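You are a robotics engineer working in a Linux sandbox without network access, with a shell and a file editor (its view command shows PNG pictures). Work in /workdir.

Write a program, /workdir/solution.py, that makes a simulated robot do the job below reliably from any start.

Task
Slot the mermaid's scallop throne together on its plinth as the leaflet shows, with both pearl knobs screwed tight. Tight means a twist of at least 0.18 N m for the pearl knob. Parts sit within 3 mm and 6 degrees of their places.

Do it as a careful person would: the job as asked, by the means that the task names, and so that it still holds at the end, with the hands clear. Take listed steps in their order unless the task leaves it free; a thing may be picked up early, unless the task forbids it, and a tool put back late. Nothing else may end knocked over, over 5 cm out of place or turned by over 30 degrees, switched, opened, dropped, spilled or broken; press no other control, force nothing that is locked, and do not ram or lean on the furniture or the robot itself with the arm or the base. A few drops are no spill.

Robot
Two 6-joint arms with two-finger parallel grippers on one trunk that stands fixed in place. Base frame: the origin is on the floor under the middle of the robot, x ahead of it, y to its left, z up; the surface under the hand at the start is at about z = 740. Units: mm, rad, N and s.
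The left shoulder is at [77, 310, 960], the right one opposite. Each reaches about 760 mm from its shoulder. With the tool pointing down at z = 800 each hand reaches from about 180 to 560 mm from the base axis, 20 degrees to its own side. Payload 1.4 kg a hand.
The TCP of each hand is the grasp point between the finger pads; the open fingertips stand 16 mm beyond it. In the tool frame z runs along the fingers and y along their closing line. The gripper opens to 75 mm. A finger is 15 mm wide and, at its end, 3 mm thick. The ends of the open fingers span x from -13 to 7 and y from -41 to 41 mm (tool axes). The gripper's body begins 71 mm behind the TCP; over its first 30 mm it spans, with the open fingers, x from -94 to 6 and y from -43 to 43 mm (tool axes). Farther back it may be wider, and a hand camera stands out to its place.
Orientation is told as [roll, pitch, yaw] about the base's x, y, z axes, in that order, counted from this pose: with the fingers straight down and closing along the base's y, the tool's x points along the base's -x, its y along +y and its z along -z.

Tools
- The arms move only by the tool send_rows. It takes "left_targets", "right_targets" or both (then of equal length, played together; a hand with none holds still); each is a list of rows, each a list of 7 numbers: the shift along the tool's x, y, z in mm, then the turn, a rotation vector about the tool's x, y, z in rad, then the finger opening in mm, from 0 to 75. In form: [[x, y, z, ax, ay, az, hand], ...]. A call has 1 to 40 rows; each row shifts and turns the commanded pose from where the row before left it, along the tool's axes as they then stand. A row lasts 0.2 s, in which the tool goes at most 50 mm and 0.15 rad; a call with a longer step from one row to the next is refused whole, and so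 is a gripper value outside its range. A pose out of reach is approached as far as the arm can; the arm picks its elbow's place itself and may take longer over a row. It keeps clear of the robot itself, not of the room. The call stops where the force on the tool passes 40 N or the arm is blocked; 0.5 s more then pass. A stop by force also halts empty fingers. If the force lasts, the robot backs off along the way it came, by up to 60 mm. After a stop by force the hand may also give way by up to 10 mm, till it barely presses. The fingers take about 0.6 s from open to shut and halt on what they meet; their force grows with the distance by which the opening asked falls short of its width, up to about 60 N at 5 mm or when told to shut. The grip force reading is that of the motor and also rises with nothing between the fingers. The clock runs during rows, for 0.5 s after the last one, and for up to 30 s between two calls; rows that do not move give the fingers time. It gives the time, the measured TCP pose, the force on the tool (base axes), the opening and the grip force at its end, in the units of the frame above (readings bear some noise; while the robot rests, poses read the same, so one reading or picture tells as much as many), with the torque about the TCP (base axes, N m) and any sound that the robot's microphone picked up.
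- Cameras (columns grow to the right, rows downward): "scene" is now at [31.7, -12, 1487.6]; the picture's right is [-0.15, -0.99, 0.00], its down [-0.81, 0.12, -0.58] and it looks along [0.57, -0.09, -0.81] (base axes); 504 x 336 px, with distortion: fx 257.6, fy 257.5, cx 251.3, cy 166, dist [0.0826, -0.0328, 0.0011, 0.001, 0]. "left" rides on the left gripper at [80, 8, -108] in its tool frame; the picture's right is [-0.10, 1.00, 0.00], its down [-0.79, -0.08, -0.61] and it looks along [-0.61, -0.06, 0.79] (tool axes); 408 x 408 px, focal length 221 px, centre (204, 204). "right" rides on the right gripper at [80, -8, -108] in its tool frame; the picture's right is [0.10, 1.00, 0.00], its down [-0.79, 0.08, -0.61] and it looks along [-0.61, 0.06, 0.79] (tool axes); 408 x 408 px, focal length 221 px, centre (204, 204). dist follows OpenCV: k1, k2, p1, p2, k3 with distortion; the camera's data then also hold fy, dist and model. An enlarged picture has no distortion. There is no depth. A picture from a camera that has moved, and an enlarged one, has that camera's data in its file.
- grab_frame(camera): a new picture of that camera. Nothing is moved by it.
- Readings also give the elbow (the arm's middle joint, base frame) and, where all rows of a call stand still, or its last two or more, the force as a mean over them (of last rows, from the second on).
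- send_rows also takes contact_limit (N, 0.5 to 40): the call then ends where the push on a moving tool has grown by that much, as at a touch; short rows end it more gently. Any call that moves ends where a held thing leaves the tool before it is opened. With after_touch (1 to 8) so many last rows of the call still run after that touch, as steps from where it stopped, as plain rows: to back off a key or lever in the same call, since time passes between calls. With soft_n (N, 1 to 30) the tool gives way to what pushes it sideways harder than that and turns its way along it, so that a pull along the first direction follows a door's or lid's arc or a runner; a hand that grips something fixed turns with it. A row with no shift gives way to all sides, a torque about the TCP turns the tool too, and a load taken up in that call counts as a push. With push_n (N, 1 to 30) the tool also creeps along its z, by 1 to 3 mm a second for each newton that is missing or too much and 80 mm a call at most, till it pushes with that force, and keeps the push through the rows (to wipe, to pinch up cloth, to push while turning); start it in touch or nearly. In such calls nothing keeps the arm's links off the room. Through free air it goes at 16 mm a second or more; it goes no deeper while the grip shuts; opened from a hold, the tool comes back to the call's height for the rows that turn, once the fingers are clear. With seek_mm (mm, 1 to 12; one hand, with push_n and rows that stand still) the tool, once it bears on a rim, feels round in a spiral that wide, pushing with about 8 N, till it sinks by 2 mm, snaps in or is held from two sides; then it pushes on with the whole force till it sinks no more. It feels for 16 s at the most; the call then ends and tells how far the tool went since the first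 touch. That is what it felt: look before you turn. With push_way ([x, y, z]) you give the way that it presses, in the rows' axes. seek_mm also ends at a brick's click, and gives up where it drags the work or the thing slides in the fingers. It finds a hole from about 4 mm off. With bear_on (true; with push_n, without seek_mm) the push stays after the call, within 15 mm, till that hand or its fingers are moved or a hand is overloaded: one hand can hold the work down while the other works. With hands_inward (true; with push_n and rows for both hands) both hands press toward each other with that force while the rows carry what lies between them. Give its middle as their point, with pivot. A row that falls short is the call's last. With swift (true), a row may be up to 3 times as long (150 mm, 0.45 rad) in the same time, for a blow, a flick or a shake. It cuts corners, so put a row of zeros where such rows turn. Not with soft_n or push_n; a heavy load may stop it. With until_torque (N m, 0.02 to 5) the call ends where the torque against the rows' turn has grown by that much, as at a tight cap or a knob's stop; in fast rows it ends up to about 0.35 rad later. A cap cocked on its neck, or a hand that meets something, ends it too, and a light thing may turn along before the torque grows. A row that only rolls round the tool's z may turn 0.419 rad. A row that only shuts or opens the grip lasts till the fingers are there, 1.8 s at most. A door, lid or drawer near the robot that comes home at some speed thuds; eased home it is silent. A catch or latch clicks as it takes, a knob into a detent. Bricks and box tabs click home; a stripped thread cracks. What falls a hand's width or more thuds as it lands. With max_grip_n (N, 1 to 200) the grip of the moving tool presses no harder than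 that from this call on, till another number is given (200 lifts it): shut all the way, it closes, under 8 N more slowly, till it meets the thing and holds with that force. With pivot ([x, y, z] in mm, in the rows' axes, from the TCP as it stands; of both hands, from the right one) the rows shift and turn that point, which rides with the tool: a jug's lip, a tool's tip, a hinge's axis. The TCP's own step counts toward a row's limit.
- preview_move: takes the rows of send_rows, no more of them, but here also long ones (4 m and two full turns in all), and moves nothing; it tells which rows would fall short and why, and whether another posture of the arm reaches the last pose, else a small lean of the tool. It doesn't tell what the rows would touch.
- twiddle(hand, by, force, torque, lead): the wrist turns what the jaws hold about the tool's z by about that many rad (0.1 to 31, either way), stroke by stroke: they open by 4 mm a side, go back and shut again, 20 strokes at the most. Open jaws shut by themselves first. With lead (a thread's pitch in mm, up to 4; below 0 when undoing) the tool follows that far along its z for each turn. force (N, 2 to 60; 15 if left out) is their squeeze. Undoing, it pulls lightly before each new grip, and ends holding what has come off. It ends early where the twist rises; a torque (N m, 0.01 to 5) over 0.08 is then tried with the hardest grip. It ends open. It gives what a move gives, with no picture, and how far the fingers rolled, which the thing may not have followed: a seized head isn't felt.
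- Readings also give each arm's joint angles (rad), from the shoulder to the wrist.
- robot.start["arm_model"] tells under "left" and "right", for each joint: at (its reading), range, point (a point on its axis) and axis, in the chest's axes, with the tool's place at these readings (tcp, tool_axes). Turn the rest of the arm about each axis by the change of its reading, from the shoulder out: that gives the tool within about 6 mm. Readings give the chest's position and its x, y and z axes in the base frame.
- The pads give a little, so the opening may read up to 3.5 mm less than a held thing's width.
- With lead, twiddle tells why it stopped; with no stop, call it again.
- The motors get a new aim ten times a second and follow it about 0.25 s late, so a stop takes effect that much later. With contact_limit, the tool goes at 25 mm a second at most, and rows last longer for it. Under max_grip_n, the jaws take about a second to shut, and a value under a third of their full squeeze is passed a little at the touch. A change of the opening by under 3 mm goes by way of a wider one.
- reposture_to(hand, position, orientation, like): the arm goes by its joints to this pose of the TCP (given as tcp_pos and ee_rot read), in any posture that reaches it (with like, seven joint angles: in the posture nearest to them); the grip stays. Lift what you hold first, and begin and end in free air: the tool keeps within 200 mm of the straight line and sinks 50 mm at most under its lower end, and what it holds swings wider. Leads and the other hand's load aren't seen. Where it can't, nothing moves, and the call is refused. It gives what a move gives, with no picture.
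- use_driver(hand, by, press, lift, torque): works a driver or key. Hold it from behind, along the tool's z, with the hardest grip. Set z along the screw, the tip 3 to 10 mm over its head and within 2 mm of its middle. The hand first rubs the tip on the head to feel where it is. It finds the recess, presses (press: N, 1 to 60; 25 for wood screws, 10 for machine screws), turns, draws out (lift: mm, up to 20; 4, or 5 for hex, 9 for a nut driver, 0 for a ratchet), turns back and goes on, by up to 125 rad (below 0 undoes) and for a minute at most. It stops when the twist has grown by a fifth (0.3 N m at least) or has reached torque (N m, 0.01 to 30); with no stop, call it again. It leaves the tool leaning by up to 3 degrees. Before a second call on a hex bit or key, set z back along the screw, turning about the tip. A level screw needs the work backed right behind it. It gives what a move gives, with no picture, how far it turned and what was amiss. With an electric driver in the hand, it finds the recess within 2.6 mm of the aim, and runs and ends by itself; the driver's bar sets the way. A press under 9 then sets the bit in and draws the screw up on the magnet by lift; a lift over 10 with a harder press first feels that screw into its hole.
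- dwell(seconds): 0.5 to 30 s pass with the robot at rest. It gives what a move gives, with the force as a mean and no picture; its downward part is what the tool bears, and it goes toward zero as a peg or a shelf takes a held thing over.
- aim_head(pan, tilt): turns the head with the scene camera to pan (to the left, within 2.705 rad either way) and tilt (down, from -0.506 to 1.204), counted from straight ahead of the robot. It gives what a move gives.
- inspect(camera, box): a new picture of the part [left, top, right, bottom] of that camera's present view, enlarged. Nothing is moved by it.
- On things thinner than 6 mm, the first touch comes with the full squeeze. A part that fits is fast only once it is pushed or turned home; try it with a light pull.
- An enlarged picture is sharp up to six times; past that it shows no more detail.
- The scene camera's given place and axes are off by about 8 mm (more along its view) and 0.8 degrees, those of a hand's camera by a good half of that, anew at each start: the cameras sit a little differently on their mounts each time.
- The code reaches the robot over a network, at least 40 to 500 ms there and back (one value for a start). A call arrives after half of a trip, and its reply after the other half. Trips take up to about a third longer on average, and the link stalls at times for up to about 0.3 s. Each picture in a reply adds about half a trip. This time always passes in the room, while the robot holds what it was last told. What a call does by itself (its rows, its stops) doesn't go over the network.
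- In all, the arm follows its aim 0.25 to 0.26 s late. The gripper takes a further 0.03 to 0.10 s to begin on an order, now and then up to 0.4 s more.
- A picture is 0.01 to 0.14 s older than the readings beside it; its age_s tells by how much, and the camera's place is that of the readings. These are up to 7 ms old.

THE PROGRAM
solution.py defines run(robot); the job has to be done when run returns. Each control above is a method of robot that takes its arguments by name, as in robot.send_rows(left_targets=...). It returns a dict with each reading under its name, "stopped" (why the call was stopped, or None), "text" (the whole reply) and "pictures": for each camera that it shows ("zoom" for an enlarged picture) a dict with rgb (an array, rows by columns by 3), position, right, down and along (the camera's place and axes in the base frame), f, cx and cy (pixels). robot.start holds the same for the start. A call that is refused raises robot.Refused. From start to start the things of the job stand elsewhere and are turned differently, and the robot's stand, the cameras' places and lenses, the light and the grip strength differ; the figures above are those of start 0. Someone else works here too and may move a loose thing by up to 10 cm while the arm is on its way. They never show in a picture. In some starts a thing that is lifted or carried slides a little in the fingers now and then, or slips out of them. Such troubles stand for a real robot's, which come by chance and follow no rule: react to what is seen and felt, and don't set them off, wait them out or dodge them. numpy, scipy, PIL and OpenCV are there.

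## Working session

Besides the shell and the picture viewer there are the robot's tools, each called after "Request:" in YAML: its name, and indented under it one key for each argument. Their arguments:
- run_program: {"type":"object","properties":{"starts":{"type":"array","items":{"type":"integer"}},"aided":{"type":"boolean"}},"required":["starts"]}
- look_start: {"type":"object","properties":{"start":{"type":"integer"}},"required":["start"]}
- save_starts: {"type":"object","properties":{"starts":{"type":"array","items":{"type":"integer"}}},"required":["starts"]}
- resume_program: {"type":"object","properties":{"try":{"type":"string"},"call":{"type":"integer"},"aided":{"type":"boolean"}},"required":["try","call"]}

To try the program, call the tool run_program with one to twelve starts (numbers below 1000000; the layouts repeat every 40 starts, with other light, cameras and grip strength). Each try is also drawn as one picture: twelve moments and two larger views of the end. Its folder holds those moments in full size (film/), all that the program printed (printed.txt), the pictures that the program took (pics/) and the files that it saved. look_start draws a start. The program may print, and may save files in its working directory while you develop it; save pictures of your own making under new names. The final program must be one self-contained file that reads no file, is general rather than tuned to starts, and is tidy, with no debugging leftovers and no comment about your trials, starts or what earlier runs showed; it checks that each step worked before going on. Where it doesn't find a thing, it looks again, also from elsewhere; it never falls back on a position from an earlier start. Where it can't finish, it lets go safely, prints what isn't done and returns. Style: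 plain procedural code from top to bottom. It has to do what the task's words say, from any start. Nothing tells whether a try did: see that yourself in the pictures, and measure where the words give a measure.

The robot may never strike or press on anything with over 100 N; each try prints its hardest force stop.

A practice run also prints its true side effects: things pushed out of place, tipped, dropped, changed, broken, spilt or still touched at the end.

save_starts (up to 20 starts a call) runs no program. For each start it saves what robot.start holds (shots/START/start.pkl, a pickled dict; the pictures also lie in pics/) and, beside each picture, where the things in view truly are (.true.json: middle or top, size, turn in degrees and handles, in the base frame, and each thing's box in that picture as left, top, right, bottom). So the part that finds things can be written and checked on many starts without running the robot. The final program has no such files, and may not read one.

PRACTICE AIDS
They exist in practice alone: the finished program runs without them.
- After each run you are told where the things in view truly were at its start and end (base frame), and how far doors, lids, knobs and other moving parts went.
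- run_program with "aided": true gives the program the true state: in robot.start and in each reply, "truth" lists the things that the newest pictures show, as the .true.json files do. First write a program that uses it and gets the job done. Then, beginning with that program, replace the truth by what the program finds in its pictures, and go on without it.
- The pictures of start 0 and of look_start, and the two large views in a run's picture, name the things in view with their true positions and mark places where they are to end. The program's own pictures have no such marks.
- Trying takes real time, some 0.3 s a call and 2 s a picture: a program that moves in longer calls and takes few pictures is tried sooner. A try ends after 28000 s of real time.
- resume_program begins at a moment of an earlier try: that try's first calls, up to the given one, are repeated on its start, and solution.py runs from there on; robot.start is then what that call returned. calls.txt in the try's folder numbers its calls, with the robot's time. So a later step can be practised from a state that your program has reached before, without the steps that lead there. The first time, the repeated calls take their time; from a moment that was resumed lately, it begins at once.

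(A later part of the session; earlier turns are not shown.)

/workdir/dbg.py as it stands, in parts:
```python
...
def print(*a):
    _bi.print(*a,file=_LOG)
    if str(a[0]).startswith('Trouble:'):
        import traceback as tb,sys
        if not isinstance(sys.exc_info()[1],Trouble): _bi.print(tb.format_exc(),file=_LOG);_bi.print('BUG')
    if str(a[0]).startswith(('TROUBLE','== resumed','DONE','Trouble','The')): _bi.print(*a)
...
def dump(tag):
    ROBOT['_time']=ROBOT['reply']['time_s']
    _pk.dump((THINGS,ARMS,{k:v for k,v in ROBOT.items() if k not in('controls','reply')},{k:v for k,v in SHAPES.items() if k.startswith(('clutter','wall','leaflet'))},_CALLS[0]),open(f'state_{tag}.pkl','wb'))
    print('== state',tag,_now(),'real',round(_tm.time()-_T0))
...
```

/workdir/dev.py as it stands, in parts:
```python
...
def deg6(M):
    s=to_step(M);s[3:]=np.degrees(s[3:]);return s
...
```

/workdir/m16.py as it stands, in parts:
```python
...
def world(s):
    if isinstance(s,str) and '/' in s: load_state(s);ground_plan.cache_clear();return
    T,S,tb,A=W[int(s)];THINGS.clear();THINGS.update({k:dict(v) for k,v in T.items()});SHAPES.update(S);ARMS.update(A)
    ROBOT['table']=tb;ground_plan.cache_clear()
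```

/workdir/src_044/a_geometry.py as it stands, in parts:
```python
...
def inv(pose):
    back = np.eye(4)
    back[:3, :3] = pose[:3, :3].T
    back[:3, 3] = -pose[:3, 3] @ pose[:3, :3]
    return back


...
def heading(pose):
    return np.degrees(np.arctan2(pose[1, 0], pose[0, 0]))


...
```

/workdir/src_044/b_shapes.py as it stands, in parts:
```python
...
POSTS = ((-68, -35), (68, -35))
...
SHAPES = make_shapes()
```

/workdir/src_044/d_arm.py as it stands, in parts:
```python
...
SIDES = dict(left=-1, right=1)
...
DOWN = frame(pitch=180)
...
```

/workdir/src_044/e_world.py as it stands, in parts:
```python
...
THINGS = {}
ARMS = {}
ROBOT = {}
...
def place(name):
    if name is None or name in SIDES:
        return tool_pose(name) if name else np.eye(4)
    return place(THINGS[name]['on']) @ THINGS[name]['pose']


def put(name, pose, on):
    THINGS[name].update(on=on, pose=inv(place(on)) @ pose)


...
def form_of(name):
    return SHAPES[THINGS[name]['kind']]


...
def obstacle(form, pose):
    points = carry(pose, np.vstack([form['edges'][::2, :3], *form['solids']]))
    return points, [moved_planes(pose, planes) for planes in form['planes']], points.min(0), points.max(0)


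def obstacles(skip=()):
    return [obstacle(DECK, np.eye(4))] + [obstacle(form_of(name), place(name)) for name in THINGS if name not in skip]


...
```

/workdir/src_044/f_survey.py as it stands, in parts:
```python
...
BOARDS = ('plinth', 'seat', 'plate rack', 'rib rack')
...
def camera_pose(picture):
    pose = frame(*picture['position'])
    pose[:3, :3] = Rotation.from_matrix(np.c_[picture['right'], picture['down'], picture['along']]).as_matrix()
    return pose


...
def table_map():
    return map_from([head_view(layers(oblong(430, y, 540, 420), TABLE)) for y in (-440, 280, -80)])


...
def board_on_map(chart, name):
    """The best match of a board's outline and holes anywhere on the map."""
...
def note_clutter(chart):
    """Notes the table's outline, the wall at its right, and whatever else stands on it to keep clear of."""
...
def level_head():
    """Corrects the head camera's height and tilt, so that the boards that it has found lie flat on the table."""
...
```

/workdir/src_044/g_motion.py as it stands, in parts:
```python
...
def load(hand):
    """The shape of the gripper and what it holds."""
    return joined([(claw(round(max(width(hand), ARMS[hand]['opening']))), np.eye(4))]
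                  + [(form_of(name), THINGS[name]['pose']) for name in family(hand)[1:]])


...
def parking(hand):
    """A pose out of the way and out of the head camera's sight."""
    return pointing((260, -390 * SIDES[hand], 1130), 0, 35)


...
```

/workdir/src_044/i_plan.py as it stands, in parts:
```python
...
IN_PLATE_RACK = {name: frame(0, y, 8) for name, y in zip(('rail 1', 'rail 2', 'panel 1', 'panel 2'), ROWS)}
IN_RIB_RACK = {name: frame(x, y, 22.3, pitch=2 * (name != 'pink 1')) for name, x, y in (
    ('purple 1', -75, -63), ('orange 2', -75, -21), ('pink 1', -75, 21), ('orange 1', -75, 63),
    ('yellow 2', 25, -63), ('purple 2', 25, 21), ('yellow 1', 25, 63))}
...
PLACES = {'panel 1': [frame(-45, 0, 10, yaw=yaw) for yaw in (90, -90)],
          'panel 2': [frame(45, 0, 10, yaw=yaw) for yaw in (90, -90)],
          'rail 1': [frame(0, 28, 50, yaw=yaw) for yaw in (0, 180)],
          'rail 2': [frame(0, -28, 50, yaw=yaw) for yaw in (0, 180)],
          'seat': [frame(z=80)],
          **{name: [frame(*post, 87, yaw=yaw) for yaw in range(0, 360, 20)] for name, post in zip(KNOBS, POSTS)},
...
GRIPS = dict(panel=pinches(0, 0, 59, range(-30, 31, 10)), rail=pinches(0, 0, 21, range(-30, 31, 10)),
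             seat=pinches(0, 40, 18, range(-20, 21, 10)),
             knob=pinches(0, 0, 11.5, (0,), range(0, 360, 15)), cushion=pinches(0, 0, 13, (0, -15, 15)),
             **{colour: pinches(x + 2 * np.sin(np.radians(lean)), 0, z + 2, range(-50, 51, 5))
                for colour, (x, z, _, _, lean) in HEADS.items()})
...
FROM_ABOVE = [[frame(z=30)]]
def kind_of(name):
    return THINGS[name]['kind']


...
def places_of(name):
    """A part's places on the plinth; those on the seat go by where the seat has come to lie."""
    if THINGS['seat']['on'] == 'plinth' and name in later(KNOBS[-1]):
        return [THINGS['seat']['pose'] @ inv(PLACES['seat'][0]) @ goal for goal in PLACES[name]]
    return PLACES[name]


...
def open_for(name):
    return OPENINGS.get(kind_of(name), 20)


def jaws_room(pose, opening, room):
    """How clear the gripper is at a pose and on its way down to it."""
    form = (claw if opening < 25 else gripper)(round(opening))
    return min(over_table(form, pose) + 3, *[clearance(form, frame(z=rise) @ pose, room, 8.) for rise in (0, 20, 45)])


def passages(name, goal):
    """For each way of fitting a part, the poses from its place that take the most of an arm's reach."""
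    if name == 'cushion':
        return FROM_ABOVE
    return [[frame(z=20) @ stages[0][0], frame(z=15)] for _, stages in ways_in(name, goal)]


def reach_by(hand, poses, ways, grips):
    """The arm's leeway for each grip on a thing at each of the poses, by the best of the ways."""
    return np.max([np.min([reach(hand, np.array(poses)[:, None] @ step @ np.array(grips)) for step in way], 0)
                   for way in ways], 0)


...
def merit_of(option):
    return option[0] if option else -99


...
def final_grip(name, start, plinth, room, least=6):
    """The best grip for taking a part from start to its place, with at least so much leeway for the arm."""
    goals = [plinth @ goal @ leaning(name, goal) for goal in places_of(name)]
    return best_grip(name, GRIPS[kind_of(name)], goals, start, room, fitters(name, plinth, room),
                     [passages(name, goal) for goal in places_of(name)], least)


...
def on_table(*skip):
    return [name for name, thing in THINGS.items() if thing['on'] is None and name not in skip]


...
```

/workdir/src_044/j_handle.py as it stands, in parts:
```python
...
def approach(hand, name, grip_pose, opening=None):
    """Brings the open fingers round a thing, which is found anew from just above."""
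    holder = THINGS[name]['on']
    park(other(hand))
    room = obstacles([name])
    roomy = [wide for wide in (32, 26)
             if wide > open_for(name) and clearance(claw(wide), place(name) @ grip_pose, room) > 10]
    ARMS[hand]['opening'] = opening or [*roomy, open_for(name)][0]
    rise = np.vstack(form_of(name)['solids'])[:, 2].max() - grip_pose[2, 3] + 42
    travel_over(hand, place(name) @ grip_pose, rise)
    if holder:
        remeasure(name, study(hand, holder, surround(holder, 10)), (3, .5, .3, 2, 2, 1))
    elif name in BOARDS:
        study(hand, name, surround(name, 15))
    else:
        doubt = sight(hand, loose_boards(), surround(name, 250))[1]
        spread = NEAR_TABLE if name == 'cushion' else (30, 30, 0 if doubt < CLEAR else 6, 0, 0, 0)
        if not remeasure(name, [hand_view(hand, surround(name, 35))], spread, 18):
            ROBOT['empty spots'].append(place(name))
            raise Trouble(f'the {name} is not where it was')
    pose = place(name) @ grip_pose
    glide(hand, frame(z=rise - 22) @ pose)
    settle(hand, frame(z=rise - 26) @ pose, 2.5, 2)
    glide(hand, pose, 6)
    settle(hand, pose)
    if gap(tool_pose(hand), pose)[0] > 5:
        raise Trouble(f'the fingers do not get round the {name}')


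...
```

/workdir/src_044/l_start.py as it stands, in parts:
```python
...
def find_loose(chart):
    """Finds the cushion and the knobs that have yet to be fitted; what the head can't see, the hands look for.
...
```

```bash
cd /workdir; cat src/f_survey.py; cat src/e_world.py
```

```text
# ---------------------------------------------------------------- finding the things with the head camera

BOARDS = ('plinth', 'seat', 'plate rack', 'rib rack')
MAP_FAR, MAP_LEFT, MAP_SCALE, MAP_SIZE = 780., 520., 1.5, (820, 440)
ON_TABLE = (30, 30, .001, .001, .001, 10)
NEAR_TABLE = (30, 30, 8, .8, .8, 10)
FREE = (30, 30, 30, 5, 5, 8)
SURE = .6  # the share of a board's edges that a picture must bear out


def camera_pose(picture):
    pose = frame(*picture['position'])
    pose[:3, :3] = Rotation.from_matrix(np.c_[picture['right'], picture['down'], picture['along']]).as_matrix()
    return pose


def enlarged(camera, pose, lens, points, least):
    """A view by a camera at this pose of the part of its picture that holds the points."""
    size = np.array(lens['rgb'].shape[1::-1])
    full_view = dict(pose=pose, focal=lens['f'], centre=np.array([lens['cx'], lens['cy']]))
    pixels = project(full_view, points)[0].clip(0, size)
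    half = size / 2 * np.clip((np.ptp(pixels, axis=0) / size).max(), least, .95)
    middle = ((pixels.min(0) + pixels.max(0)) / 2).clip(half, size - half)
    box = [int(round(value)) for value in (*(middle - half), *(middle + half))]
    picture = ROBOT['controls'].inspect(camera=camera, box=box)['pictures']['zoom']
    return make_view(picture['rgb'], pose, picture['f'], picture['cx'], picture['cy'])


def head_view(points):
    return enlarged('scene', ROBOT['head'], ROBOT['lens'], points, 1 / 6)


def surround(name, margin):
    """The corners of a box round a thing and all that rests on it."""
    points = np.vstack(whole(name)['solids'])
    return carry(place(name), block(*np.c_[points.min(0) - margin, points.max(0) + margin].ravel()))


def map_from(views):
    """A view of the table from straight above a camera, pieced together from its pictures."""
    eye = views[0]['pose'][:3, 3]
    pose, focal = frame(*eye, roll=180, yaw=-90), (eye[2] - TABLE) / MAP_SCALE
    centre = np.array([MAP_LEFT - eye[1], MAP_FAR - eye[0]]) / MAP_SCALE
    image = np.zeros((*MAP_SIZE[::-1], 3), np.float32)
    for view in views:
        into, out_of = ([[f, 0, c[0]], [0, f, c[1]], [0, 0, 1]]
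                        for f, c in ((focal, centre), (view['focal'], view['centre'])))
        warp = into @ pose[:3, :3].T @ view['pose'][:3, :3] @ np.linalg.inv(out_of)
        cv2.warpPerspective(view['image'] / view['gain'], warp, MAP_SIZE, image, cv2.INTER_LINEAR,
                            cv2.BORDER_TRANSPARENT)
    return dict(image=image * (130 / float(np.percentile(image[image > 0], 75))), pose=pose, focal=focal, centre=centre)


def table_map():
    return map_from([head_view(layers(oblong(430, y, 540, 420), TABLE)) for y in (-440, 280, -80)])


def map_point(chart, pixel, height):
    """The point at this height over the table that a pixel of the map shows."""
    ray = chart['pose'][:3, :3] @ np.r_[(np.array(pixel) - chart['centre']) / chart['focal'], 1]
    return chart['pose'][:3, 3] + ray * (TABLE + height - chart['pose'][2, 3]) / ray[2]


def covered(chart, names, margin=0):
    """The map's pixels that these things and the grippers hide."""
    mask = np.zeros(chart['image'].shape[:2], np.uint8)
    for form, pose in [(form_of(name), place(name)) for name in names] + [arm_parts(hand)[0] for hand in ARMS]:
        for solid in form['solids']:
            pixels, local = project(chart, carry(pose, solid))
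            if local[:, 2].min() > 20:
                cv2.fillConvexPoly(mask, cv2.convexHull(pixels.round().astype(np.int32)), 1)
    return cv2.dilate(mask, np.ones((2 * margin + 1,) * 2)) > 0


def loose_boards():
    return [name for name in BOARDS if THINGS[name]['on'] is None]


def on_boards():
    return [member for name in loose_boards() for member in family(name)]


def flat(pose):
    return frame(*pose[:2, 3], TABLE, yaw=heading(pose))


def bare_table(chart):
    """The map's pixels that show bare table: the smooth stretch of one tint next to the boards."""
    image = cv2.GaussianBlur(chart['image'], (0, 0), 1) + 5
    boards = covered(chart, on_boards(), 2)
    beside = (cv2.dilate(boards.astype(np.uint8), np.ones((41, 41))) > 0) & ~boards
    tint, light = image / image.mean(2, keepdims=True), np.log(image.mean(2))
    slope = np.hypot(cv2.Sobel(light, -1, 1, 0), cv2.Sobel(light, -1, 0, 1)) / 8
    plain = (abs(tint - np.median(tint[beside], 0)).max(2) < .06) & (slope < .025) & ~boards
    plain = cv2.morphologyEx((plain & (light > np.median(light[beside]) - .6)).astype(np.uint8), cv2.MORPH_OPEN,
                             np.ones((5, 5)))
    count, labels = cv2.connectedComponents(plain, connectivity=4)
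    return np.isin(labels, 1 + np.nonzero(np.bincount(labels[beside], minlength=count)[1:] > 300)[0])


def board_on_map(chart, name):
    """The best match of a board's outline and holes anywhere on the map."""
    base, form = form_of(name), whole(name)
    turns = (0,) if name == 'seat' else (0, 180)
    trials = []
    for y in (-420, -80, 260):
        for yaw in range(0, 360 // len(turns), 5):
            pose = frame(430, y, TABLE, yaw=yaw)
            edges = seen_edges(chart, base, pose, [])
            trials.append((edges[edges[:, 2] < 25], pose))
    fits = [locate([chart], form, flat(pose) @ frame(yaw=turn), NEAR_TABLE, [[]])
            for pose in sweep(chart, trials, 180, 3, 8) for turn in turns]
    fits = sorted(fits, key=lambda fit: -fit[1][0])[:4]
    fits = [locate([chart], form, flat(pose), NEAR_TABLE, [[]], 18, (-4, -2, 0, 2, 4))
            for pose, _, _ in fits]
    return max(fits, key=lambda fit: fit[1][0])


def cushion_on_map(chart):
    """The largest patch of deep red, if it's about the cushion's size."""
    red, green, blue = np.moveaxis(cv2.GaussianBlur(chart['image'], (0, 0), 1) + 3, 2, 0)
    mask = (red > 2.1 * green) & (blue > .85 * green) & (blue < .75 * red) & ~covered(chart, family('rib rack')[1:])
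    patches = cv2.findContours(cv2.morphologyEx(mask.astype(np.uint8), cv2.MORPH_OPEN, np.ones((5, 5))),
                               cv2.RETR_EXTERNAL, cv2.CHAIN_APPROX_NONE)[0]
    patch = max(patches, key=cv2.contourArea, default=None)
    if patch is None or not 2800 < cv2.contourArea(patch) * MAP_SCALE ** 2 < 7000:
        return None
    moments = cv2.moments(patch)
    middle = map_point(chart, (moments['m10'] / moments['m00'], moments['m01'] / moments['m00']), 9)
    yaw = -90 - np.degrees(np.arctan2(2 * moments['mu11'], moments['mu20'] - moments['mu02'])) / 2
    return frame(*middle[:2], TABLE, yaw=yaw)


def knobs_on_map(chart):
    """Pale domes of a knob's size that stand on the table and fall off to all sides, the clearest first."""
    image = cv2.GaussianBlur(chart['image'], (0, 0), 1) + 5
    light, tint = np.log(image.mean(2)), image / image.mean(2, keepdims=True)
    bare, boards = bare_table(chart), covered(chart, on_boards())
    coloured = abs(tint - np.median(tint[bare], 0)).max(2) > .12
    glow = cv2.GaussianBlur(light, (0, 0), 5) - cv2.GaussianBlur(light, (0, 0), 9)
    found = []
    for row, column in zip(*np.nonzero((glow == cv2.dilate(glow, np.ones((15, 15)))) & (glow > .005) & ~boards)):
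        rings = np.array([ring(row, column, radius) for radius in (4, 7, 10, 12, 14, 22)]).round().astype(int)
        rings = tuple(rings.clip(0, np.array(bare.shape) - 1).transpose(2, 0, 1))
        fall = light[rings][0] - light[rings][2:5].min(0)
        beside = light[rings][5][bare[rings][5]]
        if (len(beside) > 3 and (bare | boards)[rings][5].mean() > .45 and (coloured & ~boards)[rings][:4].mean() < .08
                and light[rings][0].mean() > np.median(beside) - .06):
            found.append((np.percentile(fall, 15), frame(*map_point(chart, (column, row), 16)[:2], TABLE)))
    return [pose for fall, pose in sorted(found, key=lambda knob: -knob[0]) if fall > .05]


def longest_side(outline, way):
    """The pose on an outline's longest side that faces about this way, with its x pointing outward."""
    hull = ConvexHull(outline)
    lengths = np.linalg.norm(np.diff(hull.points[hull.simplices], axis=1)[:, 0], axis=1)
    x, y, offset = hull.equations[(lengths * (hull.equations[:, :2] @ way > .8)).argmax()]
    return frame(z=TABLE, yaw=np.degrees(np.arctan2(y, x))) @ frame(-offset)


def note_fixture(name, solid, pose, step):
    SHAPES[name], THINGS[name] = wire([solid], step), dict(kind=name, on=None, pose=pose)


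def note_clutter(chart):
    """Notes the table's outline, the wall at its right, and whatever else stands on it to keep clear of."""
    known = covered(chart, THINGS, 8)
    free = cv2.morphologyEx((bare_table(chart) | known).astype(np.uint8), cv2.MORPH_CLOSE, np.ones((9, 9)))
    hull = cv2.convexHull(cv2.findNonZero(bare_table(chart).astype(np.uint8)))
    table = [map_point(chart, pixel, 0)[:2] for pixel in hull[:, 0]]
    ROBOT['table'] = ConvexHull(table).equations
    note_fixture('wall', block(12, 200, -100, 900, 0, 700), longest_side(table, (0, -1)), 100.)
    inside = cv2.erode(cv2.fillConvexPoly(np.zeros_like(free), hull, 1), np.ones((13, 13)))
    rest = cv2.morphologyEx(inside & (1 - free), cv2.MORPH_OPEN, np.ones((11, 11)))
    for number, patch in enumerate(cv2.findContours(rest, cv2.RETR_EXTERNAL, cv2.CHAIN_APPROX_SIMPLE)[0]):
        outline = [map_point(chart, pixel, 0)[:2] for pixel in cv2.approxPolyDP(cv2.convexHull(patch), 3, True)[:, 0]]
        if len(outline) > 2 and np.ptp(outline, axis=0)[1] > 250:
            pose = longest_side(outline, (-1, 0))
            corners = carry(inv(pose), layers(outline, TABLE))
            foot = corners[corners[:, 0] > -25, 1]
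            leaflet = [block(-200, front, foot.min(), foot.max(), z, z) for front, z in ((0, 0), (-125, 270))]
            note_fixture(f'leaflet {number}', np.vstack(leaflet), pose, 15.)
        elif len(outline) > 2:
            note_fixture(f'clutter {number}', layers(outline, 0, 35), frame(z=TABLE), 15.)


def level_head():
    """Corrects the head camera's height and tilt, so that the boards that it has found lie flat on the table."""
    rows, misses = [], []
    for pose in map(place, BOARDS):
        rows += [np.r_[1, pose[0, 3] - 430, pose[1, 3]] / 1.5, (0, 125, 0), (0, 0, 125)]
        misses += [(pose[2, 3] - TABLE) / 1.5, -125 * pose[0, 2], -125 * pose[1, 2]]
    rise, slope_x, slope_y = np.linalg.lstsq(np.array(rows), misses, rcond=None)[0]
    correction = frame(430, 0, TABLE) @ from_step(np.r_[0, 0, -rise, -slope_y, slope_x, 0]) @ frame(-430, 0, -TABLE)
    ROBOT['head'] = correction @ ROBOT['head']
    for name in BOARDS:
        put(name, flat(correction @ place(name)), None)
    return correction

# ---------------------------------------------------------------- what is known of the room
# Each thing has a kind of shape and a pose on its holder: another thing, a hand, or None for the room.

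THINGS = {}
ARMS = {}
ROBOT = {}


class Trouble(Exception):
    """A step did not work."""


def read_pose(hand):
    reply = ROBOT['reply']
    return frame(*reply[hand + '_tcp_pos'], *np.degrees(reply[hand + '_ee_rot'])) @ DOWN


def width(hand):
    return ROBOT['reply'][hand + '_gripper_width']


def error_likeness(a, b):
    """How the errors of the tool's pose in two postures go together."""
    (joints_a, jacobian_a), (joints_b, jacobian_b) = a, b
    near = np.exp(-((joints_a - joints_b) ** 2).sum() / 2)
    return (jacobian_a @ jacobian_b.T * (.03 ** 2 + .012 ** 2 * near)
            + np.diag([15, 15, 8, .01, .01, .02]) ** 2 + np.diag([5, 5, 3, .004, .004, .007]) ** 2 * near)


def arm_error(hand, pose):
    """The step from a pose as read to the true pose, learned from the hand camera's sightings."""
    sightings = ARMS[hand]['sightings']
    if not sightings:
        return np.zeros(6)
    joints = solve(hand, pose)[0]
    here = joints, jacobian(hand, joints)
    learned = np.hstack([error_likeness(here, posture) for posture, _ in sightings]) @ ARMS[hand]['weights']
    return learned + ARMS[hand]['rest'] * np.exp(-((joints - sightings[-1][0][0]) ** 2).sum() / .5)


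def learn_error(hand, true_pose):
    arm, read = ARMS[hand], read_pose(hand)
    joints = solve(hand, read)[0]
    arm['sightings'] = [old for old in arm['sightings'] if abs(old[0][0] - joints).max() > .08][-24:]
    arm['sightings'].append(((joints, jacobian(hand, joints)), between(read, true_pose)))
    postures, errors = zip(*arm['sightings'])
    noise = np.array([1.5, 1.5, 1, .005, .005, .006]) ** 2
    likeness = np.block([[error_likeness(a, b) for b in postures] for a in postures])
    arm['weights'] = np.linalg.solve(likeness + np.diag(np.tile(noise, len(errors))), np.concatenate(errors))
    arm['rest'] = noise * arm['weights'][-6:]


def tool_pose(hand):
    read = read_pose(hand)
    return nudged(read, arm_error(hand, read))


def as_read(hand, pose):
    """What the readings will say with the tool truly at this pose."""
    read = pose
    for _ in range(3):
        read = nudged(pose, -arm_error(hand, read))
    return read


def place(name):
    if name is None or name in SIDES:
        return tool_pose(name) if name else np.eye(4)
    return place(THINGS[name]['on']) @ THINGS[name]['pose']


def put(name, pose, on):
    THINGS[name].update(on=on, pose=inv(place(on)) @ pose)


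def family(name):
    """A thing and all that rests on it."""
    return [name] + [member for other, thing in THINGS.items() if thing['on'] == name for member in family(other)]


def form_of(name):
    return SHAPES[THINGS[name]['kind']]


def joined(parts):
    """One shape from pairs of shape and pose."""
    return dict(edges=np.vstack([moved_edges(pose, form['edges']) for form, pose in parts]),
                planes=[moved_planes(pose, planes) for form, pose in parts for planes in form['planes']],
                solids=[carry(pose, solid) for form, pose in parts for solid in form['solids']])


def whole(name):
    return joined([(form_of(member), inv(place(name)) @ place(member)) for member in family(name)])


def block(x0, x1, y0, y1, z0, z1):
    return layers(oblong((x0 + x1) / 2, (y0 + y1) / 2, x1 - x0, y1 - y0), z0, z1)


def wire(solids, step=8.):
    """A shape from solids alone, with points along their sides."""
    return shape([rounded(solid, step) for solid in solids], solids)


FINGER = wire([np.vstack([block(-7, 7, -.5, 3.5, 16, 16), block(-31, 7, -.5, 8.5, -12, -12)]),
               np.vstack([block(-31, 7, 0, 8.5, -12, -12), block(-72, 7, 1, 24, -49, -49),
                          block(-95, 7, 2, 25, -66, -66)])])
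PALM = wire([block(-95, 7, -47, 47, -105, -65), block(-85, -3, -40, 40, -250, -105),
             block(-10, 75, -14, 14, -135, -112), block(66, 102, -24, 24, -134, -96)], 12.)
LIMBS = [wire(solids, 30.) for solids in ([block(-35, 35, -35, 35, 0, 300)],
                                          [block(-35, 70, -34, 34, -30, 85), block(40, 275, -27, 27, 33, 90)],
                                          [block(-30, 105, -32, 32, -28, 65)])]
DECK = wire([block(-100, 175, -400, 400, 790, 855)], 20.)


@lru_cache
def gripper(opening):
    mirror = np.diag([1., -1, 1, 1])
    return joined([(PALM, np.eye(4)), (FINGER, frame(y=opening / 2)), (FINGER, mirror @ frame(y=opening / 2))])


@lru_cache
def claw(opening):
    """The gripper as it may bump into things, with the gap between its fingers filled."""
    return joined([(PALM, np.eye(4)),
                   (wire([np.vstack([carry(frame(y=opening / 2), solid) * (1, side, 1) for side in (-1, 1)])
                          for solid in FINGER['solids']]), np.eye(4))])


def arm_parts(hand):
    poses = links(hand, solve(hand, read_pose(hand))[0])
    return [(gripper(round(width(hand))), tool_pose(hand)), *zip(LIMBS, poses[1:])]


def blockers(skip=()):
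    """The planes of all known solids but those of the things to skip."""
    parts = [(form_of(name), place(name)) for name in THINGS if name not in skip]
    parts += arm_parts('left') + arm_parts('right') + [(DECK, np.eye(4))]
    return [moved_planes(pose, planes) for form, pose in parts for planes in form['planes']]


def obstacle(form, pose):
    points = carry(pose, np.vstack([form['edges'][::2, :3], *form['solids']]))
    return points, [moved_planes(pose, planes) for planes in form['planes']], points.min(0), points.max(0)


def obstacles(skip=()):
    return [obstacle(DECK, np.eye(4))] + [obstacle(form_of(name), place(name)) for name in THINGS if name not in skip]


def outside(points, solids):
    return min((planes[:, :3] @ points.T + planes[:, 3:]).max(0).min() for planes in solids)


def clearance(form, pose, room, most=40.):
    """How far a shape at a pose is from the obstacles, up to most mm."""
    points, planes, low, high = obstacle(form, pose)
    for other_points, other_planes, other_low, other_high in room:
        if (other_low < high + most).all() and (other_high > low - most).all():
            most = min(most, outside(points, other_planes), outside(other_points, planes))
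    return most


def over_table(form, pose):
    return carry(pose, np.vstack(form['solids']))[:, 2].min() - TABLE


def reach(hand, poses):
    """The arm's leeway at many true poses that lie near each other."""
    poses = np.array(poses)
    error = arm_error(hand, poses.reshape(-1, 4, 4)[poses.size // 32]) if poses.size else np.zeros(6)
    read = from_step(np.r_[0, 0, 0, -error[3:]]) @ poses
    read[..., :3, 3] = poses[..., :3, 3] - error[:3]
    return leeway(hand, read)
```

```bash
cd /workdir; cat m16.py; cat dev.py; grep -l "042_start25" *.py; cat runs/044_start30/pics/006_zoom.json; cat runs/044_start30/pics/005_scene.json
```

```text
from dev import *
import dev,time,lay
W=pickle.load(open('worlds2.pkl','rb'))
def world(s):
    if isinstance(s,str) and '/' in s: load_state(s);ground_plan.cache_clear();return
    T,S,tb,A=W[int(s)];THINGS.clear();THINGS.update({k:dict(v) for k,v in T.items()});SHAPES.update(S);ARMS.update(A)
    ROBOT['table']=tb;ground_plan.cache_clear()
"""dev helper: load src pieces into one namespace"""
import glob,pickle,os
os.environ.setdefault('OMP_NUM_THREADS','1')
_src=''.join(open(f).read() for f in sorted(glob.glob('/workdir/src/[a-y]_*.py')))
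exec(compile(_src,'/workdir/_all.py','exec'),globals())
open('/workdir/_all.py','w').write(_src)
from PIL import Image
np.set_printoptions(precision=2,suppress=True,linewidth=200)
def show(ims,out='/workdir/v/a.png',cols=None,width=1600):
    cols=cols or int(np.ceil(np.sqrt(len(ims)*1.4)));cols=min(cols,len(ims))
    h=max(i.shape[0] for i in ims);w=max(i.shape[1] for i in ims);M=np.zeros((h*((len(ims)-1)//cols+1),w*cols,3),np.uint8)
    for k,i in enumerate(ims): M[k//cols*h:,k%cols*w:][:i.shape[0],:i.shape[1]]=i
    if M.shape[1]>width: M=cv2.resize(M,None,fx=width/M.shape[1],fy=width/M.shape[1],interpolation=cv2.INTER_AREA)
    Image.fromarray(M).save(out)
def draw(view,items,k=1.5,text=''):
    im=cv2.resize((view['image']*1.3).clip(0,255).astype(np.uint8),None,fx=k,fy=k,interpolation=cv2.INTER_CUBIC)
    for j,(edges,pose) in enumerate(items):
        if len(edges)==0: continue
        u,_,_,ok=edge_pixels(view,edges,pose)
        for x,y in ((u[ok]+.5)*k).astype(int): im[y,x]=im[y,x-1]=[(255,0,0),(0,255,0),(0,255,255),(255,255,0)][j%4]
    cv2.putText(im,text,(3,14),0,.5,(255,255,0))
    return im
def pose_of(p):
    M=frame(*p['position']);M[:3,:3]=Rotation.from_matrix(np.c_[p['right'],p['down'],p['along']]).as_matrix();return M
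def view_of(p): return make_view(p['rgb'],pose_of(p),p['f'],p['cx'],p['cy'])
def deg6(M):
    s=to_step(M);s[3:]=np.degrees(s[3:]);return s
def load_state(path):
    a,b,c,d,n=pickle.load(open(path,'rb'));THINGS.clear();THINGS.update(a);ARMS.update(b);ROBOT.update(c);SHAPES.update(d)
    r={}
    for h in SIDES:
        M=ARMS[h]['aim'];r[h+'_tcp_pos']=M[:3,3];r[h+'_ee_rot']=Rotation.from_matrix((M@inv(DOWN))[:3,:3]).as_euler('xyz');r[h+'_gripper_width']=ARMS[h]['opening']
    ROBOT['reply']=r
{"position": [28.4, -11.3, 1483.8], "right": [-0.1504, -0.9886, 0.0], "down": [-0.8327, 0.1267, -0.539], "along": [0.5329, -0.0811, -0.8423], "f": 558.9, "cx": 3.2, "cy": 128.1, "age_s": 0.037}{"position": [28.4, -11.3, 1483.8], "right": [-0.1504, -0.9886, 0.0], "down": [-0.8327, 0.1267, -0.539], "along": [0.5329, -0.0811, -0.8423], "f": 217.3, "cx": 251.3, "cy": 166.0, "fy": 217.2, "dist": [0.0826, -0.0328, 0.0011, 0.001, 0], "model": "radial", "age_s": 0.053}
```

```bash
cd /workdir; cat > mkw.py <<'E'
"""adds the world of a run's try to worlds2.pkl under its start number"""
from m16 import *
import json,sys,copy
def pic(f):
    p=json.load(open(f+'.json'));p['rgb']=np.array(Image.open(f+'.png').convert('RGB'));return p
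def from_run(d):
    zs=sorted(f[:-4] for f in glob.glob(d+'/pics/*_zoom.png'))
    class C:
        def inspect(s,**k): return dict(pictures=dict(zoom=pic(zs.pop(0))))
    THINGS.clear()
    for k in list(SHAPES):
        if k.startswith(('wall','leaflet','clutter')): del SHAPES[k]
    r={}
    for h in SIDES:
        M=parking(h);ARMS[h]=dict(aim=M,opening=75,sightings=[]);r[h+'_tcp_pos']=M[:3,3];r[h+'_ee_rot']=Rotation.from_matrix((M@inv(DOWN))[:3,:3]).as_euler('xyz');r[h+'_gripper_width']=75
    ROBOT.update({'controls':C(),'reply':r,'empty spots':[]})
    ROBOT['lens']=pic(sorted(glob.glob(d+'/pics/*_scene.png'))[1][:-4]);ROBOT['head']=camera_pose(ROBOT['lens'])
    for name in BOARDS: THINGS[name]=dict(kind=name,on=None,pose=np.eye(4))
    for holder,parts in (('plate rack',IN_PLATE_RACK),('rib rack',IN_RIB_RACK)):
        THINGS.update({name:dict(kind=name[:-2],on=holder,pose=pose) for name,pose in parts.items()})
    chart=table_map()
    for name in BOARDS: put(name,board_on_map(chart,name)[0],None)
    chart['pose']=level_head()@chart['pose'];find_loose(chart);note_clutter(chart)
    return copy.deepcopy((THINGS,{k:v for k,v in SHAPES.items() if k.startswith(('clutter','wall','leaflet'))},ROBOT['table'],ARMS))
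for d in sys.argv[1:]:
    s=int(d.split('start')[1])%40
    try: w=from_run(d)
    except Exception as e: print(d,repr(e));continue
    W=pickle.load(open('worlds2.pkl','rb'))
    W=dict(enumerate(W)) if isinstance(W,list) else W
    W[s]=w;pickle.dump(W,open('worlds2.pkl','wb'))
    print(s,{n:(place(n)[:2,3].round().tolist(),round(heading(place(n)))) for n in on_table() if 'clut' not in n})
E
cp worlds2.pkl worlds2_bak.pkl; time python3 mkw.py runs/044_start30 2>&1 | tail
cat > t50.py <<'E'
from kv import *
world(30)
name='seat';pl=place('plinth')
print('before',merit_of(final_grip('seat', place('seat'), place('plinth'), obstacles(PLACES))))
for n in ('panel 1','panel 2','rail 1','rail 2'): put(n,pl@PLACES[n][0],'plinth')
grips=GRIPS[kind_of(name)]
for hand in SIDES:
    near=reach_by(hand,[place(name)],FROM_ABOVE,grips)[0]
    print(name,hand,'near',near.round())
    for g in places_of(name):
        print('   far',reach_by(hand,[pl@g],passages(name,g),grips)[0].round())
for o in THINGS:
  if o!='seat':
    r=[round(jaws_room(place(name)@g,open_for(name),[obstacle(form_of(o),place(o))])) for g in grips]
    if min(r)<8: print('  room',o,r)
    r=[round(jaws_room(pl@PLACES[name][0]@g,29,[obstacle(form_of(o),place(o))])) for g in grips]
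    if min(r)<8: print('  goal room',o,r)
print(name, merit_of(final_grip(name,place(name),pl,obstacles([name]))))
print(deg6(inv(pl)@place('seat')),POSTS)
E
python3 t50.py 2>&1 | head -50; cat src/b_shapes.py | head -100
```

```text
30 {'plinth': ([445.0, -230.0], -97), 'seat': ([406.0, -376.0], -8), 'plate rack': ([372.0, -531.0], -89), 'rib rack': ([481.0, 108.0], -99), 'knob 1': ([333.0, 238.0], 0), 'knob 2': ([259.0, -297.0], 0), 'cushion': ([306.0, -79.0], -155), 'wall': ([-85.0, -564.0], -99), 'leaflet 4': ([531.0, -10.0], 179), 'leaflet 5': ([632.0, -98.0], 171)}
before -99
seat left near [-169. -223. -196. -196. -223. -170. -249. -145. -276. -123.]
   far [-133. -193. -163. -163. -193. -133. -221. -104. -249.  -76.]
seat right near [ 105. -120.  116. -119.   86. -119.   57. -118.   26. -118.]
   far [14. 64. 25. 57. 34. 48. 42. 37. 50. 24.]
  room plinth [-10, -9, -10, -10, -10, -10, -10, -10, -9, -10]
  room rail 1 [8, 8, 7, 8, 6, 8, 6, 8, 6, 8]
  room rail 2 [5, 6, 5, 6, 6, 5, 8, 5, 8, 5]
seat -99
[150.   -19.94   0.     0.     0.    89.04] ((-68, -35), (68, -35))

# ---------------------------------------------------------------- shapes of the things
# A shape holds convex solids, which block sight and motion, and points along its edges. An edge point is a row of
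# place, direction, the normals of its two faces and its kind.

CREASE, RIM, OUTLINE = 0, 1, 2


def edge(a, b, first, second, kind=CREASE, step=4., least=1):
    a, b = np.array(a, float), np.array(b, float)
    length = np.linalg.norm(b - a)
    count = max(least, round(length / step))
    along = (np.arange(count) + 1.5) / (count + 2)
    return np.c_[a + along[:, None] * (b - a), np.tile(np.r_[(b - a) / length, first, second, kind], (count, 1))]


def ring(x, y, radius, sides=16):
    return [(x + radius * np.cos(a), y + radius * np.sin(a)) for a in np.arange(sides) * 2 * np.pi / sides]


def oblong(x, y, length, width):
    return [(x + i * length / 2, y + j * width / 2) for i, j in ((-1, -1), (1, -1), (1, 1), (-1, 1))]


def layers(outline, *heights):
    return np.array([(x, y, z) for z in heights for x, y in outline], float)


def rim(outline, z, least=4):
    """The edges round a hole, which is darker than the face that it is in."""
    points = layers(outline, z)
    return np.vstack([edge(a, b, (0, 0, 1), (0, 0, 1), RIM, 4., least) for a, b in zip(points, np.roll(points, -1, 0))])


def prism(outline, low, high, step=4., least=1):
    """The edges of an anticlockwise outline raised from low to high."""
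    points = layers(outline, 0)
    sides = np.roll(points, -1, 0) - points
    normals = np.cross(sides, (0, 0, 1)) / np.linalg.norm(sides, axis=1)[:, None]
    rows = []
    for point, side, normal, before in zip(points, sides, normals, np.roll(normals, 1, 0)):
        for z, face in ((low, -1), (high, 1)):
            rows.append(edge(point + (0, 0, z), point + side + (0, 0, z), (0, 0, face), normal, CREASE, step))
        rows.append(edge(point + (0, 0, low), point + (0, 0, high), before, normal,
                         CREASE if before @ normal < .8 else OUTLINE, step, least))
    return np.vstack(rows)


def rounded(points, step=3.):
    """The edges of a smooth convex solid, which show only where they are its outline."""
    hull = ConvexHull(points)
    normals = hull.equations[:, :3]
    return np.vstack([edge(*hull.points[np.intersect1d(hull.simplices[i], hull.simplices[j])], normals[i], normals[j],
                           OUTLINE, step)
                      for i, near in enumerate(hull.neighbors) for j in near
                      if i < j and normals[i] @ normals[j] < .9999])


def bounds(solid):
    """The planes of a convex solid's faces and of the box round it."""
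    box = np.vstack([np.c_[np.eye(3), -solid.max(0)], np.c_[-np.eye(3), solid.min(0)]])
    return np.unique(np.vstack([ConvexHull(solid).equations, box]).round(5), axis=0)


def shape(edges, solids):
    return dict(edges=np.vstack(edges), solids=solids, planes=[bounds(solid) for solid in solids])


def moved_edges(pose, edges):
    turned = (edges[:, 3:12].reshape(-1, 3) @ pose[:3, :3].T).reshape(-1, 9)
    return np.c_[carry(pose, edges[:, :3]), turned, edges[:, 12]]


def moved_planes(pose, planes):
    return planes @ inv(pose)


def plate(outline, pieces, step=6.):
    """A 6 mm plate that stands in its x-z plane."""
    upright = frame(roll=90)
    return shape([moved_edges(upright, prism(outline, -3, 3, step, 5))],
                 [carry(upright, layers(piece, -3, 3)) for piece in pieces])


def notched_plate(length, height, notch, top):
    """A plate with two notches, 15 mm deep, in its top or bottom; its origin is the middle of its foot."""
    stops = (length / 2, notch + 3.4, notch - 3.4, 3.4 - notch, -3.4 - notch, -length / 2)
    levels = (0, 0, 15, 15, 0, 0, 15, 15, 0, 0)
    outline = [(-length / 2, 0), (length / 2, 0)] + [(x, height - z) for x, z in zip(np.repeat(stops, 2)[1:-1], levels)]
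    pieces = [oblong(0, height / 2 - 7.5, length, height - 15)]
    pieces += [oblong((a + b) / 2, height / 2, a - b, height) for a, b in zip(stops[::2], stops[1::2])]
    if top:
        return plate(outline, pieces)
    return plate([(-x, height - z) for x, z in outline], [[(-x, height - z) for x, z in piece] for piece in pieces])


def rib_plate(x, z, half, cap, lean):
    """A rib that leans to +x, given by its head; its origin is the middle of its shoulder."""
    head = carry(frame(x, z, yaw=-lean), [(half * np.cos(a), cap * np.sin(a), 0) for a in np.linspace(0, np.pi, 9)])
    blade = [(9.35, 0), *head[:, :2], (-9.35, 0)]
real	0m3.078s
user	0m2.820s
sys	0m0.169s
```

```bash
cd /workdir; sed -n 100,145p src/b_shapes.py; for r in 041_start20 041_start21 041_start22 041_start23 042_start24 042_start25 042_start26 042_start27 044_start28 044_start29 044_start31; do echo runs/$r; done | xargs python3 mkw.py 2>&1 | cut -c1-330; ls runs/044_start30/pics | tail -8
```

```text
    blade = [(9.35, 0), *head[:, :2], (-9.35, 0)]
    return plate([(-6, 0), (-6, -TENON), (6, -TENON), (6, 0)] + blade,
                 [blade, oblong(0, -TENON / 2 + 1, 12, TENON + 2)], 3.)


def board(length, width, height, holes):
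    outline = oblong(0, 0, length, width)
    rims = [rim(hole, height, 16 // len(hole)) for hole in holes]
    return [prism(outline, 0, height, 6.)] + rims, [layers(outline, 0, height)]


TABLE = 740.
TENON = 16.
POSTS = ((-68, -35), (68, -35))
POST_TOP = 97.
HEADS = dict(purple=(32.9, 39.9, 10.4, 12.7, 42), orange=(35.7, 64.1, 14.7, 13.2, 28),
             yellow=(23.9, 84.6, 18.8, 13.5, 15), pink=(0, 93.2, 20.6, 13.9, 0))
ROWS = (-63, -21, 21, 63)
KNOB_PROFILE = ((8.5, 0), (12.85, 4), (13.8, 9), (13.8, 14), (13.1, 17.5), (11.3, 21), (5.5, 24))
CUSHION_PROFILE = ((.75, 0), (.95, 3.4), (1, 9), (.95, 15.2))


def make_shapes():
    shapes = {colour: rib_plate(*head) for colour, head in HEADS.items()}
    shapes['panel'] = notched_plate(90, 70, 28, True)
    shapes['rail'] = notched_plate(116, 30, 45, False)
    edges, solids = board(190, 150, 20, [oblong(x, 0, 6.8, 90.8) for x in (-45, 45)])
    shapes['plinth'] = shape(edges + [prism(ring(*post, 2.9), 20, POST_TOP - 1) for post in POSTS],
                             solids + [layers(ring(*post, 2.9, 8), 20, POST_TOP) for post in POSTS])
    edges, solids = board(170, 110, 7, [ring(*post, 3.7) for post in POSTS])
    comb = oblong(0, 40, 156, 22)
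    sockets = [rim(oblong(21 * k, 40, 12.8, 6.8), 23) for k in range(-3, 4)]
    shapes['seat'] = shape(edges + [prism(comb, 7, 23, 6.)] + sockets, solids + [layers(comb, 6, 23)])
    shapes['rib rack'] = shape(*board(200, 160, 22, [oblong(x, y, 12.8, 7.1) for x in (-75, 25) for y in ROWS]))
    shapes['plate rack'] = shape(*board(140, 160, 16, [oblong(0, y, 122, 7.2) for y in ROWS]))
    barrel = np.vstack([layers(ring(0, 0, radius, 20), z) for radius, z in KNOB_PROFILE])
    shapes['knob'] = shape([rounded(barrel)], [barrel[::2]])
    outline = np.array([np.sign(point) * np.abs(point) ** .5 * (43, 27.9) for point in ring(0, 0, 1, 32)])
    barrel = np.vstack([layers(outline * scale, z) for scale, z in CUSHION_PROFILE])
    shapes['cushion'] = shape([rounded(barrel), rim(ring(0, 0, 4)[::-1], 17, 1)], [barrel[::2]])
    return shapes


SHAPES = make_shapes()

20 {'plinth': ([478.0, -158.0], -99), 'seat': ([402.0, -317.0], -4), 'plate rack': ([473.0, -501.0], -99), 'rib rack': ([516.0, 150.0], -99), 'knob 1': ([366.0, -5.0], 0), 'knob 2': ([310.0, -207.0], 0), 'cushion': ([561.0, -16.0], -6), 'wall': ([-83.0, -513.0], -99), 'leaflet 3': ([633.0, -97.0], 171), 'leaflet 4': ([661.0, -99
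21 {'plinth': ([478.0, -104.0], -99), 'seat': ([445.0, -267.0], -9), 'plate rack': ([438.0, -414.0], -104), 'rib rack': ([519.0, 217.0], -99), 'knob 1': ([373.0, 109.0], 0), 'knob 2': ([292.0, -175.0], 0), 'cushion': ([565.0, 51.0], -5), 'wall': ([-67.0, -453.0], -98), 'leaflet 3': ([592.0, -164.0], 165), 'leaflet 4': ([663.0, -
22 {'plinth': ([489.0, -122.0], -100), 'seat': ([445.0, -296.0], -19), 'plate rack': ([429.0, -442.0], -113), 'rib rack': ([538.0, 183.0], -99), 'knob 1': ([416.0, 288.0], 0), 'knob 2': ([382.0, 62.0], 0), 'cushion': ([582.0, 16.0], -6), 'wall': ([-82.0, -472.0], -100), 'leaflet 3': ([637.0, -135.0], 168)}
23 {'plinth': ([459.0, -93.0], -111), 'seat': ([429.0, -255.0], -14), 'plate rack': ([453.0, -427.0], -83), 'rib rack': ([509.0, 213.0], -114), 'knob 1': ([358.0, 33.0], 0), 'knob 2': ([324.0, -170.0], 0), 'cushion': ([549.0, 49.0], -5), 'wall': ([-73.0, -450.0], -99), 'leaflet 3': ([610.0, -97.0], 171), 'leaflet 4': ([638.0, -1
24 {'plinth': ([380.0, -51.0], -98), 'seat': ([367.0, -255.0], 6), 'plate rack': ([418.0, -392.0], -90), 'rib rack': ([441.0, 231.0], -98), 'knob 1': ([314.0, 116.0], 0), 'knob 2': ([251.0, -173.0], 0), 'cushion': ([476.0, 78.0], -4), 'wall': ([-60.0, -461.0], -97), 'leaflet 3': ([581.0, -81.0], 172), 'leaflet 4': ([557.0, -69.0
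25 {'plinth': ([340.0, -54.0], -105), 'seat': ([271.0, -233.0], -29), 'plate rack': ([342.0, -404.0], -102), 'rib rack': ([391.0, 244.0], -99), 'knob 1': ([281.0, 97.0], 0), 'knob 2': ([209.0, 46.0], 0), 'cushion': ([436.0, 78.0], -5), 'wall': ([-66.0, -449.0], -98), 'leaflet 3': ([524.0, -82.0], 171), 'leaflet 4': ([497.0, -93.
26 {'plinth': ([458.0, -100.0], -95), 'seat': ([405.0, -297.0], 0), 'plate rack': ([487.0, -423.0], -87), 'rib rack': ([514.0, 213.0], -99), 'knob 1': ([364.0, 31.0], 0), 'knob 2': ([309.0, -1.0], 0), 'cushion': ([547.0, 67.0], -22), 'wall': ([-132.0, -280.0], -115), 'leaflet 3': ([620.0, -97.0], 171)}
27 {'plinth': ([397.0, -102.0], -97), 'seat': ([357.0, -266.0], -9), 'plate rack': ([308.0, -397.0], -108), 'rib rack': ([433.0, 219.0], -99), 'knob 1': ([252.0, 49.0], 0), 'knob 2': ([250.0, -30.0], 0), 'cushion': ([475.0, 58.0], -12), 'wall': ([-74.0, -460.0], -99), 'leaflet 3': ([537.0, -94.0], 170), 'leaflet 4': ([580.0, -76
28 {'plinth': ([455.0, -104.0], -94), 'seat': ([439.0, -265.0], -9), 'plate rack': ([381.0, -398.0], -109), 'rib rack': ([517.0, 219.0], -99), 'knob 1': ([653.0, 116.0], 0), 'knob 2': ([281.0, -222.0], 0), 'cushion': ([561.0, 55.0], -5), 'wall': ([-70.0, -449.0], -99), 'leaflet 3': ([611.0, -61.0], 174), 'leaflet 4': ([655.0, -9
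29 {'plinth': ([517.0, -146.0], -92), 'seat': ([473.0, -306.0], -9), 'plate rack': ([425.0, -458.0], -95), 'rib rack': ([548.0, 178.0], -99), 'knob 1': ([394.0, -37.0], 0), 'knob 2': ([343.0, -237.0], 0), 'cushion': ([589.0, 18.0], -12), 'wall': ([-73.0, -486.0], -99), 'leaflet 3': ([641.0, -139.0], 168)}
31 {'plinth': ([458.0, -144.0], -98), 'seat': ([411.0, -300.0], -9), 'plate rack': ([398.0, -457.0], -90), 'rib rack': ([487.0, 184.0], -99), 'knob 1': ([306.0, -71.0], 0), 'knob 2': ([293.0, -210.0], 0), 'cushion': ([530.0, 20.0], -6), 'wall': ([-78.0, -484.0], -99), 'leaflet 5': ([602.0, -88.0], 172), 'leaflet 6': ([637.0, -82
282_zoom.json
282_zoom.png
285_zoom.json
285_zoom.png
286_zoom.json
286_zoom.png
288_zoom.json
288_zoom.png
```

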